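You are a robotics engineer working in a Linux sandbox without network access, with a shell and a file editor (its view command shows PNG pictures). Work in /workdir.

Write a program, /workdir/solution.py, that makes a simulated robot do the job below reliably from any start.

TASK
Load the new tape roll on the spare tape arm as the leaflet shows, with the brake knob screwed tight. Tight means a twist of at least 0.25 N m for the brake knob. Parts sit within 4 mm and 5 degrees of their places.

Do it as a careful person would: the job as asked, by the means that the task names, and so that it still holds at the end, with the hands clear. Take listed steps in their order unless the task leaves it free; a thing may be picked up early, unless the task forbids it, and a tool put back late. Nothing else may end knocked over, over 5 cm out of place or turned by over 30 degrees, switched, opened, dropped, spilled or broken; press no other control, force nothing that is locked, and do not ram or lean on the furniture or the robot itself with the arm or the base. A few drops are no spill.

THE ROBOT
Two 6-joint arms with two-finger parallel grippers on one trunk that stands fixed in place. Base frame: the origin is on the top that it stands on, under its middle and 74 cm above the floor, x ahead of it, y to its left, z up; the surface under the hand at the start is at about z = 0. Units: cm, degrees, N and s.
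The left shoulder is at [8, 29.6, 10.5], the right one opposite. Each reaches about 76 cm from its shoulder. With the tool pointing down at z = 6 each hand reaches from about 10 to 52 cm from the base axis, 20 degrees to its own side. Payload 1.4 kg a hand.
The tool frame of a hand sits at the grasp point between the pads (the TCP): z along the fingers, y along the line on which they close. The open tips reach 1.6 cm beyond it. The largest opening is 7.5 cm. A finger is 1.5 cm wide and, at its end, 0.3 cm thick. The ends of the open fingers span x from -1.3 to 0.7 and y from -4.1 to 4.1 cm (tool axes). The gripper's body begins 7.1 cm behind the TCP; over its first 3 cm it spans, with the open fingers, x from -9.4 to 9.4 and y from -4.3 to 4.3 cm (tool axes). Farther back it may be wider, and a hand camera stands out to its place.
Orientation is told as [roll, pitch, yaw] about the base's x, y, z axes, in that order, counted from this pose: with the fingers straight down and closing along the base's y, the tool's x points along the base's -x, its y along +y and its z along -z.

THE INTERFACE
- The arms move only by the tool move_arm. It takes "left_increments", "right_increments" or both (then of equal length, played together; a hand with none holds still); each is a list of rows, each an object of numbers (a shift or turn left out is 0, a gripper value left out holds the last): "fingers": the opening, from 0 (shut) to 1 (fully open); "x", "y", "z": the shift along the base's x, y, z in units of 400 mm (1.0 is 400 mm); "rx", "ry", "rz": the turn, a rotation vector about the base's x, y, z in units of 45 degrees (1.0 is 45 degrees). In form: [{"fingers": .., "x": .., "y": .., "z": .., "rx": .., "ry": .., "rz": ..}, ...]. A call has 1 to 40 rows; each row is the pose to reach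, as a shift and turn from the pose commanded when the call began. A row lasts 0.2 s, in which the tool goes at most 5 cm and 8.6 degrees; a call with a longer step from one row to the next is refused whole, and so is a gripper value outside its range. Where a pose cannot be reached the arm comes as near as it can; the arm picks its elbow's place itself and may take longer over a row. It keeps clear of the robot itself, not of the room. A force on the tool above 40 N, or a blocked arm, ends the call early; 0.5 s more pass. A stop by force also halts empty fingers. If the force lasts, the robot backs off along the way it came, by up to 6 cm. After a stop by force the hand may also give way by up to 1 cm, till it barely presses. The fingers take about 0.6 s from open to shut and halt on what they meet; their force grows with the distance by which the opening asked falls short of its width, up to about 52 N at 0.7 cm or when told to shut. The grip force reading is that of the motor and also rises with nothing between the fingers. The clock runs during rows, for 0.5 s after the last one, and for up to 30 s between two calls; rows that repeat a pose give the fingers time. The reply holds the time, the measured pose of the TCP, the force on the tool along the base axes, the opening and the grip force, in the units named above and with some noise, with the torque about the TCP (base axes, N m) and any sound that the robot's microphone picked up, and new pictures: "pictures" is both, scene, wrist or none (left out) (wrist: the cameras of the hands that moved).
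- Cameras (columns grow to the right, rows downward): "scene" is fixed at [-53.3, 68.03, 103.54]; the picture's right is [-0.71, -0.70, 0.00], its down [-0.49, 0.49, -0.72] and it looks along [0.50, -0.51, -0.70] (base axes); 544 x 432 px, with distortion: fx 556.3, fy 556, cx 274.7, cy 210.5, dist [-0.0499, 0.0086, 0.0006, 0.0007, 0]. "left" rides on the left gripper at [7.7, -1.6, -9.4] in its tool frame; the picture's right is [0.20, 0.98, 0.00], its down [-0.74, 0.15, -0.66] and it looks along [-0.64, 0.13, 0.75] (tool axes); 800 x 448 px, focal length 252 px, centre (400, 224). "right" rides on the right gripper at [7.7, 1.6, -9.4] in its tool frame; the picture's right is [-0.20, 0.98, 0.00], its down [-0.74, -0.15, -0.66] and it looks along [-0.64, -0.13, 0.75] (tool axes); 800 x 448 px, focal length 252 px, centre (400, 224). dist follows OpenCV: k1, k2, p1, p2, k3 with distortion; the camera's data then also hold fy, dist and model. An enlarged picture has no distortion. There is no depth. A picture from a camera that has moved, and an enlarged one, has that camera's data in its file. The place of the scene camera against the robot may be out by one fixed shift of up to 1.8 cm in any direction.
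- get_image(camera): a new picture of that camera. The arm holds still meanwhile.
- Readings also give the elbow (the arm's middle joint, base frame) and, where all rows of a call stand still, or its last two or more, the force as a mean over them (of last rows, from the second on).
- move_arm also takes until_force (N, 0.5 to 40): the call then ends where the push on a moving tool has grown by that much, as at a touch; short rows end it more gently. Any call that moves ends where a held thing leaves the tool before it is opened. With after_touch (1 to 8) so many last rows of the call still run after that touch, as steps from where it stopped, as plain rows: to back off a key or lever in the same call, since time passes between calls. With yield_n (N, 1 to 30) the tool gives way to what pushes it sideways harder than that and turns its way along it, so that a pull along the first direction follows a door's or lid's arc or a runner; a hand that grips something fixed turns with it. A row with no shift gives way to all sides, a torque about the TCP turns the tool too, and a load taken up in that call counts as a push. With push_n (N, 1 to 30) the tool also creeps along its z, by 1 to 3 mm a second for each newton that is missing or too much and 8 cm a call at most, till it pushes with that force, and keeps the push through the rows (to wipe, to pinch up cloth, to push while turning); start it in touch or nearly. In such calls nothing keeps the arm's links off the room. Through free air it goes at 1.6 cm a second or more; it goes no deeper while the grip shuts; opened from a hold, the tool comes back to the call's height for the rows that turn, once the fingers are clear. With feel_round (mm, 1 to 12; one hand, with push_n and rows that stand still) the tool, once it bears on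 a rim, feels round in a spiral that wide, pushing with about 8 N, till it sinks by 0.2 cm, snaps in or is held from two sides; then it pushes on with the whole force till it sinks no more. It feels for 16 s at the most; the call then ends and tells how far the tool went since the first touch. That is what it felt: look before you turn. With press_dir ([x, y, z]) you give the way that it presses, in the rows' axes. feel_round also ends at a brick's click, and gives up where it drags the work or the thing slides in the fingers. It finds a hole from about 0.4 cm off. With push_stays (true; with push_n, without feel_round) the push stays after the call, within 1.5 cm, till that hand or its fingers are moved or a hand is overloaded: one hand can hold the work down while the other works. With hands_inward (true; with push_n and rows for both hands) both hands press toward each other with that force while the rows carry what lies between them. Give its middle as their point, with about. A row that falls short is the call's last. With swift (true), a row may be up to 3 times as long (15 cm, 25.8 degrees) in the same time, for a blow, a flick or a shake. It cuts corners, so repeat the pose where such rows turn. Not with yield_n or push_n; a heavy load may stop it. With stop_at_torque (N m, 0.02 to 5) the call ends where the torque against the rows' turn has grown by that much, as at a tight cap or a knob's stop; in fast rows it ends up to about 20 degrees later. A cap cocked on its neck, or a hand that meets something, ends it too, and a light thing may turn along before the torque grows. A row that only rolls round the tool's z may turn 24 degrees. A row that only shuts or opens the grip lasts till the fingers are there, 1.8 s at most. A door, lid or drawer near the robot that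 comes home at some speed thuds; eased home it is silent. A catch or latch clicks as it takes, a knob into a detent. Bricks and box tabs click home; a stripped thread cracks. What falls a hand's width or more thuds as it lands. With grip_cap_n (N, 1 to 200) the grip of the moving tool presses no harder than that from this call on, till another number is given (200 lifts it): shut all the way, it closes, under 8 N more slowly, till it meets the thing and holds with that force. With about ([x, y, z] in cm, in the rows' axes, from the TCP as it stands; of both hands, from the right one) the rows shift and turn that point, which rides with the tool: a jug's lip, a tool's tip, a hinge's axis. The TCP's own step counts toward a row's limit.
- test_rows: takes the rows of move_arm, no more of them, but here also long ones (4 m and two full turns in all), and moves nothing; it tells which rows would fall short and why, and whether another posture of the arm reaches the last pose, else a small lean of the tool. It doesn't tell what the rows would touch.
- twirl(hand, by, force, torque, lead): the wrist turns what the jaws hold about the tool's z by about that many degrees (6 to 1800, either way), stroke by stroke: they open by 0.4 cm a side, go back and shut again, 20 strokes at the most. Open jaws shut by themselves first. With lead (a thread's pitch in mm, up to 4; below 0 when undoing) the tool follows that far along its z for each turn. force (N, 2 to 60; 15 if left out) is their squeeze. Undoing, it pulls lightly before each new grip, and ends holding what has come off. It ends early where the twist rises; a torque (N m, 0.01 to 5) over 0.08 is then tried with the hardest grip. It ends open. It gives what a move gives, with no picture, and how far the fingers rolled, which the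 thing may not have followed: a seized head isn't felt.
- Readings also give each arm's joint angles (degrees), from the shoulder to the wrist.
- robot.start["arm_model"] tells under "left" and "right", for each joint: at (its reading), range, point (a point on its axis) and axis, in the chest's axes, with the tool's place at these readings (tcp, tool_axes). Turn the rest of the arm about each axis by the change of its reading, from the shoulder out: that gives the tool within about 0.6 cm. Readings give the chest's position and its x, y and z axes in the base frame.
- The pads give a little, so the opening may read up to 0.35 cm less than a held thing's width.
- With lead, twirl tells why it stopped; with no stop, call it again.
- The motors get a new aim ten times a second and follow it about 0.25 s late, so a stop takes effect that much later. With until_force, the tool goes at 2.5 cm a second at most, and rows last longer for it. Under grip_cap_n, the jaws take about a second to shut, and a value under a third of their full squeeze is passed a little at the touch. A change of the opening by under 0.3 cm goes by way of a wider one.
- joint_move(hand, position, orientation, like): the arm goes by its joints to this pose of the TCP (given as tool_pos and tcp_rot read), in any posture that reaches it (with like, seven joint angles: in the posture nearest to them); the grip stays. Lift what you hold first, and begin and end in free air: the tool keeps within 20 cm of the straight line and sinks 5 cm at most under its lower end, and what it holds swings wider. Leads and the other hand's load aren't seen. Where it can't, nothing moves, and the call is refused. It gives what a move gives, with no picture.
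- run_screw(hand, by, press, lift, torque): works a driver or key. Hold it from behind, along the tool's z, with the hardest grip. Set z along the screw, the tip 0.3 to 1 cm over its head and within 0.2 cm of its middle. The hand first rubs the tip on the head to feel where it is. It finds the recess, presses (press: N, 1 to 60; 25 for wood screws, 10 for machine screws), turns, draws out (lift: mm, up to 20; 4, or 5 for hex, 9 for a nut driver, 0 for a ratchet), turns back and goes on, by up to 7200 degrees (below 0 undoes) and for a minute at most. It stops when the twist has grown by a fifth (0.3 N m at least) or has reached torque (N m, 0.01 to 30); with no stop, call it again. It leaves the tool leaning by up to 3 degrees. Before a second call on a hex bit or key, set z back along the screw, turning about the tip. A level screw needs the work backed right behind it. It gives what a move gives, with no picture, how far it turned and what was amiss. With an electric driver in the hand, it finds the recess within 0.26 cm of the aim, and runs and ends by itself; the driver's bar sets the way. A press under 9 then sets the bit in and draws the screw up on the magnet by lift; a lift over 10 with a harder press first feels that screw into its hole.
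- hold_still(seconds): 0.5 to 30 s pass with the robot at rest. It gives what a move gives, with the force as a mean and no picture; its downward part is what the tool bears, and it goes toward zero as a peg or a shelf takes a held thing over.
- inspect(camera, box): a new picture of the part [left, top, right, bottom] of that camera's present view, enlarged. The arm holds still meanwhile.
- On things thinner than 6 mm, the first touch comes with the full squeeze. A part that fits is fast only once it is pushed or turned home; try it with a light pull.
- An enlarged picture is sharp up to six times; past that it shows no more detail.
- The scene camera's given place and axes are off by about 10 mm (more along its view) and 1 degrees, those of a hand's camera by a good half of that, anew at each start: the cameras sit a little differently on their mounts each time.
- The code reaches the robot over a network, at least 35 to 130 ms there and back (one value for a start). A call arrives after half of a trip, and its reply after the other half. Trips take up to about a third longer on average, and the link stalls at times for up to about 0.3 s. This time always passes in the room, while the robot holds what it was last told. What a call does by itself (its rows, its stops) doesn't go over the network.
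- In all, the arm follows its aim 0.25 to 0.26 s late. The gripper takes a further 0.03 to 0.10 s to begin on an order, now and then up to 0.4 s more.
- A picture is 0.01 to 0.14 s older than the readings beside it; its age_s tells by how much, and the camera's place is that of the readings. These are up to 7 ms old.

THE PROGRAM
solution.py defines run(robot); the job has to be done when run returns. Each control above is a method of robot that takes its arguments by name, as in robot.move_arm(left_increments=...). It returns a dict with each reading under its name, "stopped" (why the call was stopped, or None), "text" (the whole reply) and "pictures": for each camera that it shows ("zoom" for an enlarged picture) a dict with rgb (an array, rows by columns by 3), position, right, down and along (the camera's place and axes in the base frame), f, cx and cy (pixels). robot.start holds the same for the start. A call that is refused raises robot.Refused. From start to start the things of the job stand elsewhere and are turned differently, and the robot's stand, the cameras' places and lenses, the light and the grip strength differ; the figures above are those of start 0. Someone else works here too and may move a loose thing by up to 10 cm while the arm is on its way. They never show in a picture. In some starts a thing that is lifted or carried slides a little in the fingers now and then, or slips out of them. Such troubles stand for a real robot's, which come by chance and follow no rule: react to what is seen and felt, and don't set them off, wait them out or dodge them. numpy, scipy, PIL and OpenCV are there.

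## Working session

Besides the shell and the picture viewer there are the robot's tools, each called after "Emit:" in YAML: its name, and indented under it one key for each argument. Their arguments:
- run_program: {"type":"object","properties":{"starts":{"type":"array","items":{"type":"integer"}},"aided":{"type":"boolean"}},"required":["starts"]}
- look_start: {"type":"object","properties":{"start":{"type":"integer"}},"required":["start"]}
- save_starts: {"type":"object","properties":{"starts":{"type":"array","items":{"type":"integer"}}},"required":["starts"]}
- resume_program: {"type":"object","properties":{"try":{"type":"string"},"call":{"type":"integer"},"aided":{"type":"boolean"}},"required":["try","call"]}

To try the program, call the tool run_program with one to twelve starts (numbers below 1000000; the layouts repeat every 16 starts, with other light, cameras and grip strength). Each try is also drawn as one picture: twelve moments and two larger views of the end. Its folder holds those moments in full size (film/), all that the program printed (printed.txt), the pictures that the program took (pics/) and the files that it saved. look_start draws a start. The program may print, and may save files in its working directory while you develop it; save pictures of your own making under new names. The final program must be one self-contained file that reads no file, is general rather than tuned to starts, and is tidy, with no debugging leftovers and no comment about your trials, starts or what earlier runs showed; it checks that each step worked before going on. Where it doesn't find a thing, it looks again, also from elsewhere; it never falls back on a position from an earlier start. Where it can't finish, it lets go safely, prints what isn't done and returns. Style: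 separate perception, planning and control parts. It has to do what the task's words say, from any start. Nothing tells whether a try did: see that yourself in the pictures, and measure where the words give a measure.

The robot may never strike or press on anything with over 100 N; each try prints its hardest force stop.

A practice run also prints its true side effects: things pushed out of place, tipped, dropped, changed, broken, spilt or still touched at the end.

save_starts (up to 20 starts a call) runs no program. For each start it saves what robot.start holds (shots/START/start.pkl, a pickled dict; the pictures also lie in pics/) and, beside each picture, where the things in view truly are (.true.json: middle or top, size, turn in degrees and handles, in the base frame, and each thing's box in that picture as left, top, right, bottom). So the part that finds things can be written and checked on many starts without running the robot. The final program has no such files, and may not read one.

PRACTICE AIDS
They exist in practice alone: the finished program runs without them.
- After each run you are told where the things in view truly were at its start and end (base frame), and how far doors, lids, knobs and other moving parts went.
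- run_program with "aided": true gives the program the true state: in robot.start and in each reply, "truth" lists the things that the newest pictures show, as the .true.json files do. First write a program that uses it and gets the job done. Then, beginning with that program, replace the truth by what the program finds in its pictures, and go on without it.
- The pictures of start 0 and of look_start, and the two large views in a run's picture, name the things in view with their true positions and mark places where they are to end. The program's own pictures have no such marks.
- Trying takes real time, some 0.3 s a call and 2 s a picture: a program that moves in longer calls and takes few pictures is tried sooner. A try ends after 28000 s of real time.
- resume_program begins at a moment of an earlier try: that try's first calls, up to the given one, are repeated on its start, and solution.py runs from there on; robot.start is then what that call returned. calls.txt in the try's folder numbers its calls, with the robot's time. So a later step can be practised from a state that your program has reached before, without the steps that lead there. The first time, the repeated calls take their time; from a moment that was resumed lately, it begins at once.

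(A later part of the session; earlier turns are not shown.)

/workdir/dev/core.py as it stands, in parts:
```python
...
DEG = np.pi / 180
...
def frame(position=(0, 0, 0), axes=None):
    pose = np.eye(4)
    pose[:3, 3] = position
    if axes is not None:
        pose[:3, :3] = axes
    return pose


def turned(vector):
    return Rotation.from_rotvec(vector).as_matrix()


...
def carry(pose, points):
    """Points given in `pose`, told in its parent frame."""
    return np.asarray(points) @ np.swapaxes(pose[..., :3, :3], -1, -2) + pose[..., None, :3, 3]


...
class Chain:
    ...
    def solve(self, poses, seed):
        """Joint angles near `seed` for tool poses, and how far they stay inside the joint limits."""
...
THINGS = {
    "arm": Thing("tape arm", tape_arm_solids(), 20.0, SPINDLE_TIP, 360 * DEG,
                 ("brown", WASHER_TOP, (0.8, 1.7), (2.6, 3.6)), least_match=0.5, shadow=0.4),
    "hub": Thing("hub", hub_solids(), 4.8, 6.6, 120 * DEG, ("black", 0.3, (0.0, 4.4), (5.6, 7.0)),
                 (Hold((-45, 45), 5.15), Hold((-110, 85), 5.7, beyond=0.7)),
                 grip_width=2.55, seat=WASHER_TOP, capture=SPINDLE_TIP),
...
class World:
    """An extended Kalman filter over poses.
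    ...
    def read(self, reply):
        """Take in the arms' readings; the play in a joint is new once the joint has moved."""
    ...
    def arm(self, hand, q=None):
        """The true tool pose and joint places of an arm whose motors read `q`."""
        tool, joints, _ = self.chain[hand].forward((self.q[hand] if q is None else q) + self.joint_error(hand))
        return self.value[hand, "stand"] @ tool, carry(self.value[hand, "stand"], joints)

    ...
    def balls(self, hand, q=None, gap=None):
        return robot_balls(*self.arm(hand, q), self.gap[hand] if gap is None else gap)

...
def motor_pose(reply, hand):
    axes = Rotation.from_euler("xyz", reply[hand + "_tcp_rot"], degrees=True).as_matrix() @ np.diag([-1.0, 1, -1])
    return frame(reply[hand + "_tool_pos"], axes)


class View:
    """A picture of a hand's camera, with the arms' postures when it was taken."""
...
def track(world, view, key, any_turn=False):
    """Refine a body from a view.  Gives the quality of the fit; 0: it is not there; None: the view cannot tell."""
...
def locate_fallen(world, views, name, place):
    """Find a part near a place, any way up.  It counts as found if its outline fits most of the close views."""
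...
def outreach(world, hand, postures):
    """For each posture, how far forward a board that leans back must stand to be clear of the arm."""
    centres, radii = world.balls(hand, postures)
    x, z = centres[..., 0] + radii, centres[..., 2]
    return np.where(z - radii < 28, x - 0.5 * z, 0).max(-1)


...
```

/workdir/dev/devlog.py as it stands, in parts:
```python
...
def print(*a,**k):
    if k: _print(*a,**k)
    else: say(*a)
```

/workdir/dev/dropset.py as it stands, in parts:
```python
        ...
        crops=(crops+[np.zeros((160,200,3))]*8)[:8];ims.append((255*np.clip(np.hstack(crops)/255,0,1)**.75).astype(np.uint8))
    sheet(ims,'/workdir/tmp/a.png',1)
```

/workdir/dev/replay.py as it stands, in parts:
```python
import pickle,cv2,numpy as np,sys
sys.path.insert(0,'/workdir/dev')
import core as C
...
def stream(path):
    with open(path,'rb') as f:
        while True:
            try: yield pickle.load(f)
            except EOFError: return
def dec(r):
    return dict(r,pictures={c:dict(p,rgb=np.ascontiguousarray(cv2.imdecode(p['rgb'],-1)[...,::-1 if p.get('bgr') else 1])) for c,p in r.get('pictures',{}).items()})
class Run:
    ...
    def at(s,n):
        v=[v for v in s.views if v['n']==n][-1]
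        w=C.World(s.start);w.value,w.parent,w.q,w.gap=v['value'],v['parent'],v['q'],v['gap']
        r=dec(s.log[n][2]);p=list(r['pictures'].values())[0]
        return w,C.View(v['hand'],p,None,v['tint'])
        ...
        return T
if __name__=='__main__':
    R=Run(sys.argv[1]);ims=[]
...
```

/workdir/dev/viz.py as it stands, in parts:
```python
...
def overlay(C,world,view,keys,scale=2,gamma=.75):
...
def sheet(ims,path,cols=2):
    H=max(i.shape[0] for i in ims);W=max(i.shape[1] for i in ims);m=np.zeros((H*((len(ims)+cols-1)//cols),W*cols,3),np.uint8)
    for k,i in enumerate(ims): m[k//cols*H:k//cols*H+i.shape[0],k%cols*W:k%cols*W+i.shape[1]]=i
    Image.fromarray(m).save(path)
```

Emit:
run_program:
  starts: [4,6]
  aided: true

```text
start 4: the program ran to its end; ended at 622 s after 250 calls; force stops 0; side effects: none; picture: runs/019_start4/film.png
truly, at the start (base frame, cm): ribbed roll hub middle [33.3, 15.6, 3.3], turned 15.0 degrees; new sealer tape roll middle [34.4, 36.2, 2.4], turned 37.0 degrees; keeper disc middle [18.8, -18.5, 1.0], turned -4.0 degrees; brake knob middle [27.7, -6.9, 1.2], turned -25.0 degrees; leaflet middle [62.5, 18.9, 13.3], turned -93.0 degrees
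truly, at the end (base frame, cm): ribbed roll hub middle [24.8, -35.2, 3.3], turned -36.0 degrees; new sealer tape roll middle [34.4, 36.2, 2.4], turned 37.0 degrees; keeper disc middle [18.8, -18.5, 1.0], turned -4.0 degrees; brake knob middle [30.1, -15.0, 1.2], turned -13.0 degrees; leaflet middle [62.5, 18.9, 13.3], turned -93.0 degrees
[48] UPSET hub released at lean 103 low 4.4 -> [25.0, 20.6, 2.8] 119
[168] AFTER hub@None [ -6.59 -35.14   3.33] lean 0.0 | truth [24.8, -35.2, 3.3] 0
[176] harness: the brake knob is not where it was
[250] AFTER knob@None [ -1.01 -15.13   1.2 ] lean 0.0 | truth [30.1, -15.0, 1.2] 0

start 6: the program ran to its end; ended at 403 s after 155 calls; force stops 0; side effects: none; picture: runs/019_start6/film.png
truly, at the start (base frame, cm): ribbed roll hub middle [13.2, -11.1, 3.3], turned 151.0 degrees; new sealer tape roll middle [21.8, 14.0, 2.4], turned 0.0 degrees; keeper disc middle [27.8, -23.3, 1.0], turned 22.0 degrees; brake knob middle [41.0, -13.9, 1.2], turned 61.0 degrees; leaflet middle [53.4, 33.3, 13.3], turned -107.0 degrees
truly, at the end (base frame, cm): ribbed roll hub middle [13.2, -11.1, 3.3], turned 151.0 degrees; new sealer tape roll middle [21.8, 14.0, 2.4], turned 0.0 degrees; keeper disc middle [34.8, 46.8, 1.0], turned 72.0 degrees; brake knob middle [34.4, -17.7, 1.2], turned -61.0 degrees; leaflet middle [55.1, 34.7, 13.3], turned -103.0 degrees
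[46] UPSET disc released at lean 91 low 2.1 -> [34.8, 46.8, 1.0] 0
[87] AFTER disc@None [ 4.72 47.08  1.02] lean 0.0 | truth [34.8, 46.8, 1.0] 0
[111] UPSET knob released at lean 112 low 7.7 -> [34.4, -17.7, 1.2] 0
[155] AFTER knob@None [  3.01 -17.78   1.19] lean 0.0 | truth [34.4, -17.7, 1.2] 0
```

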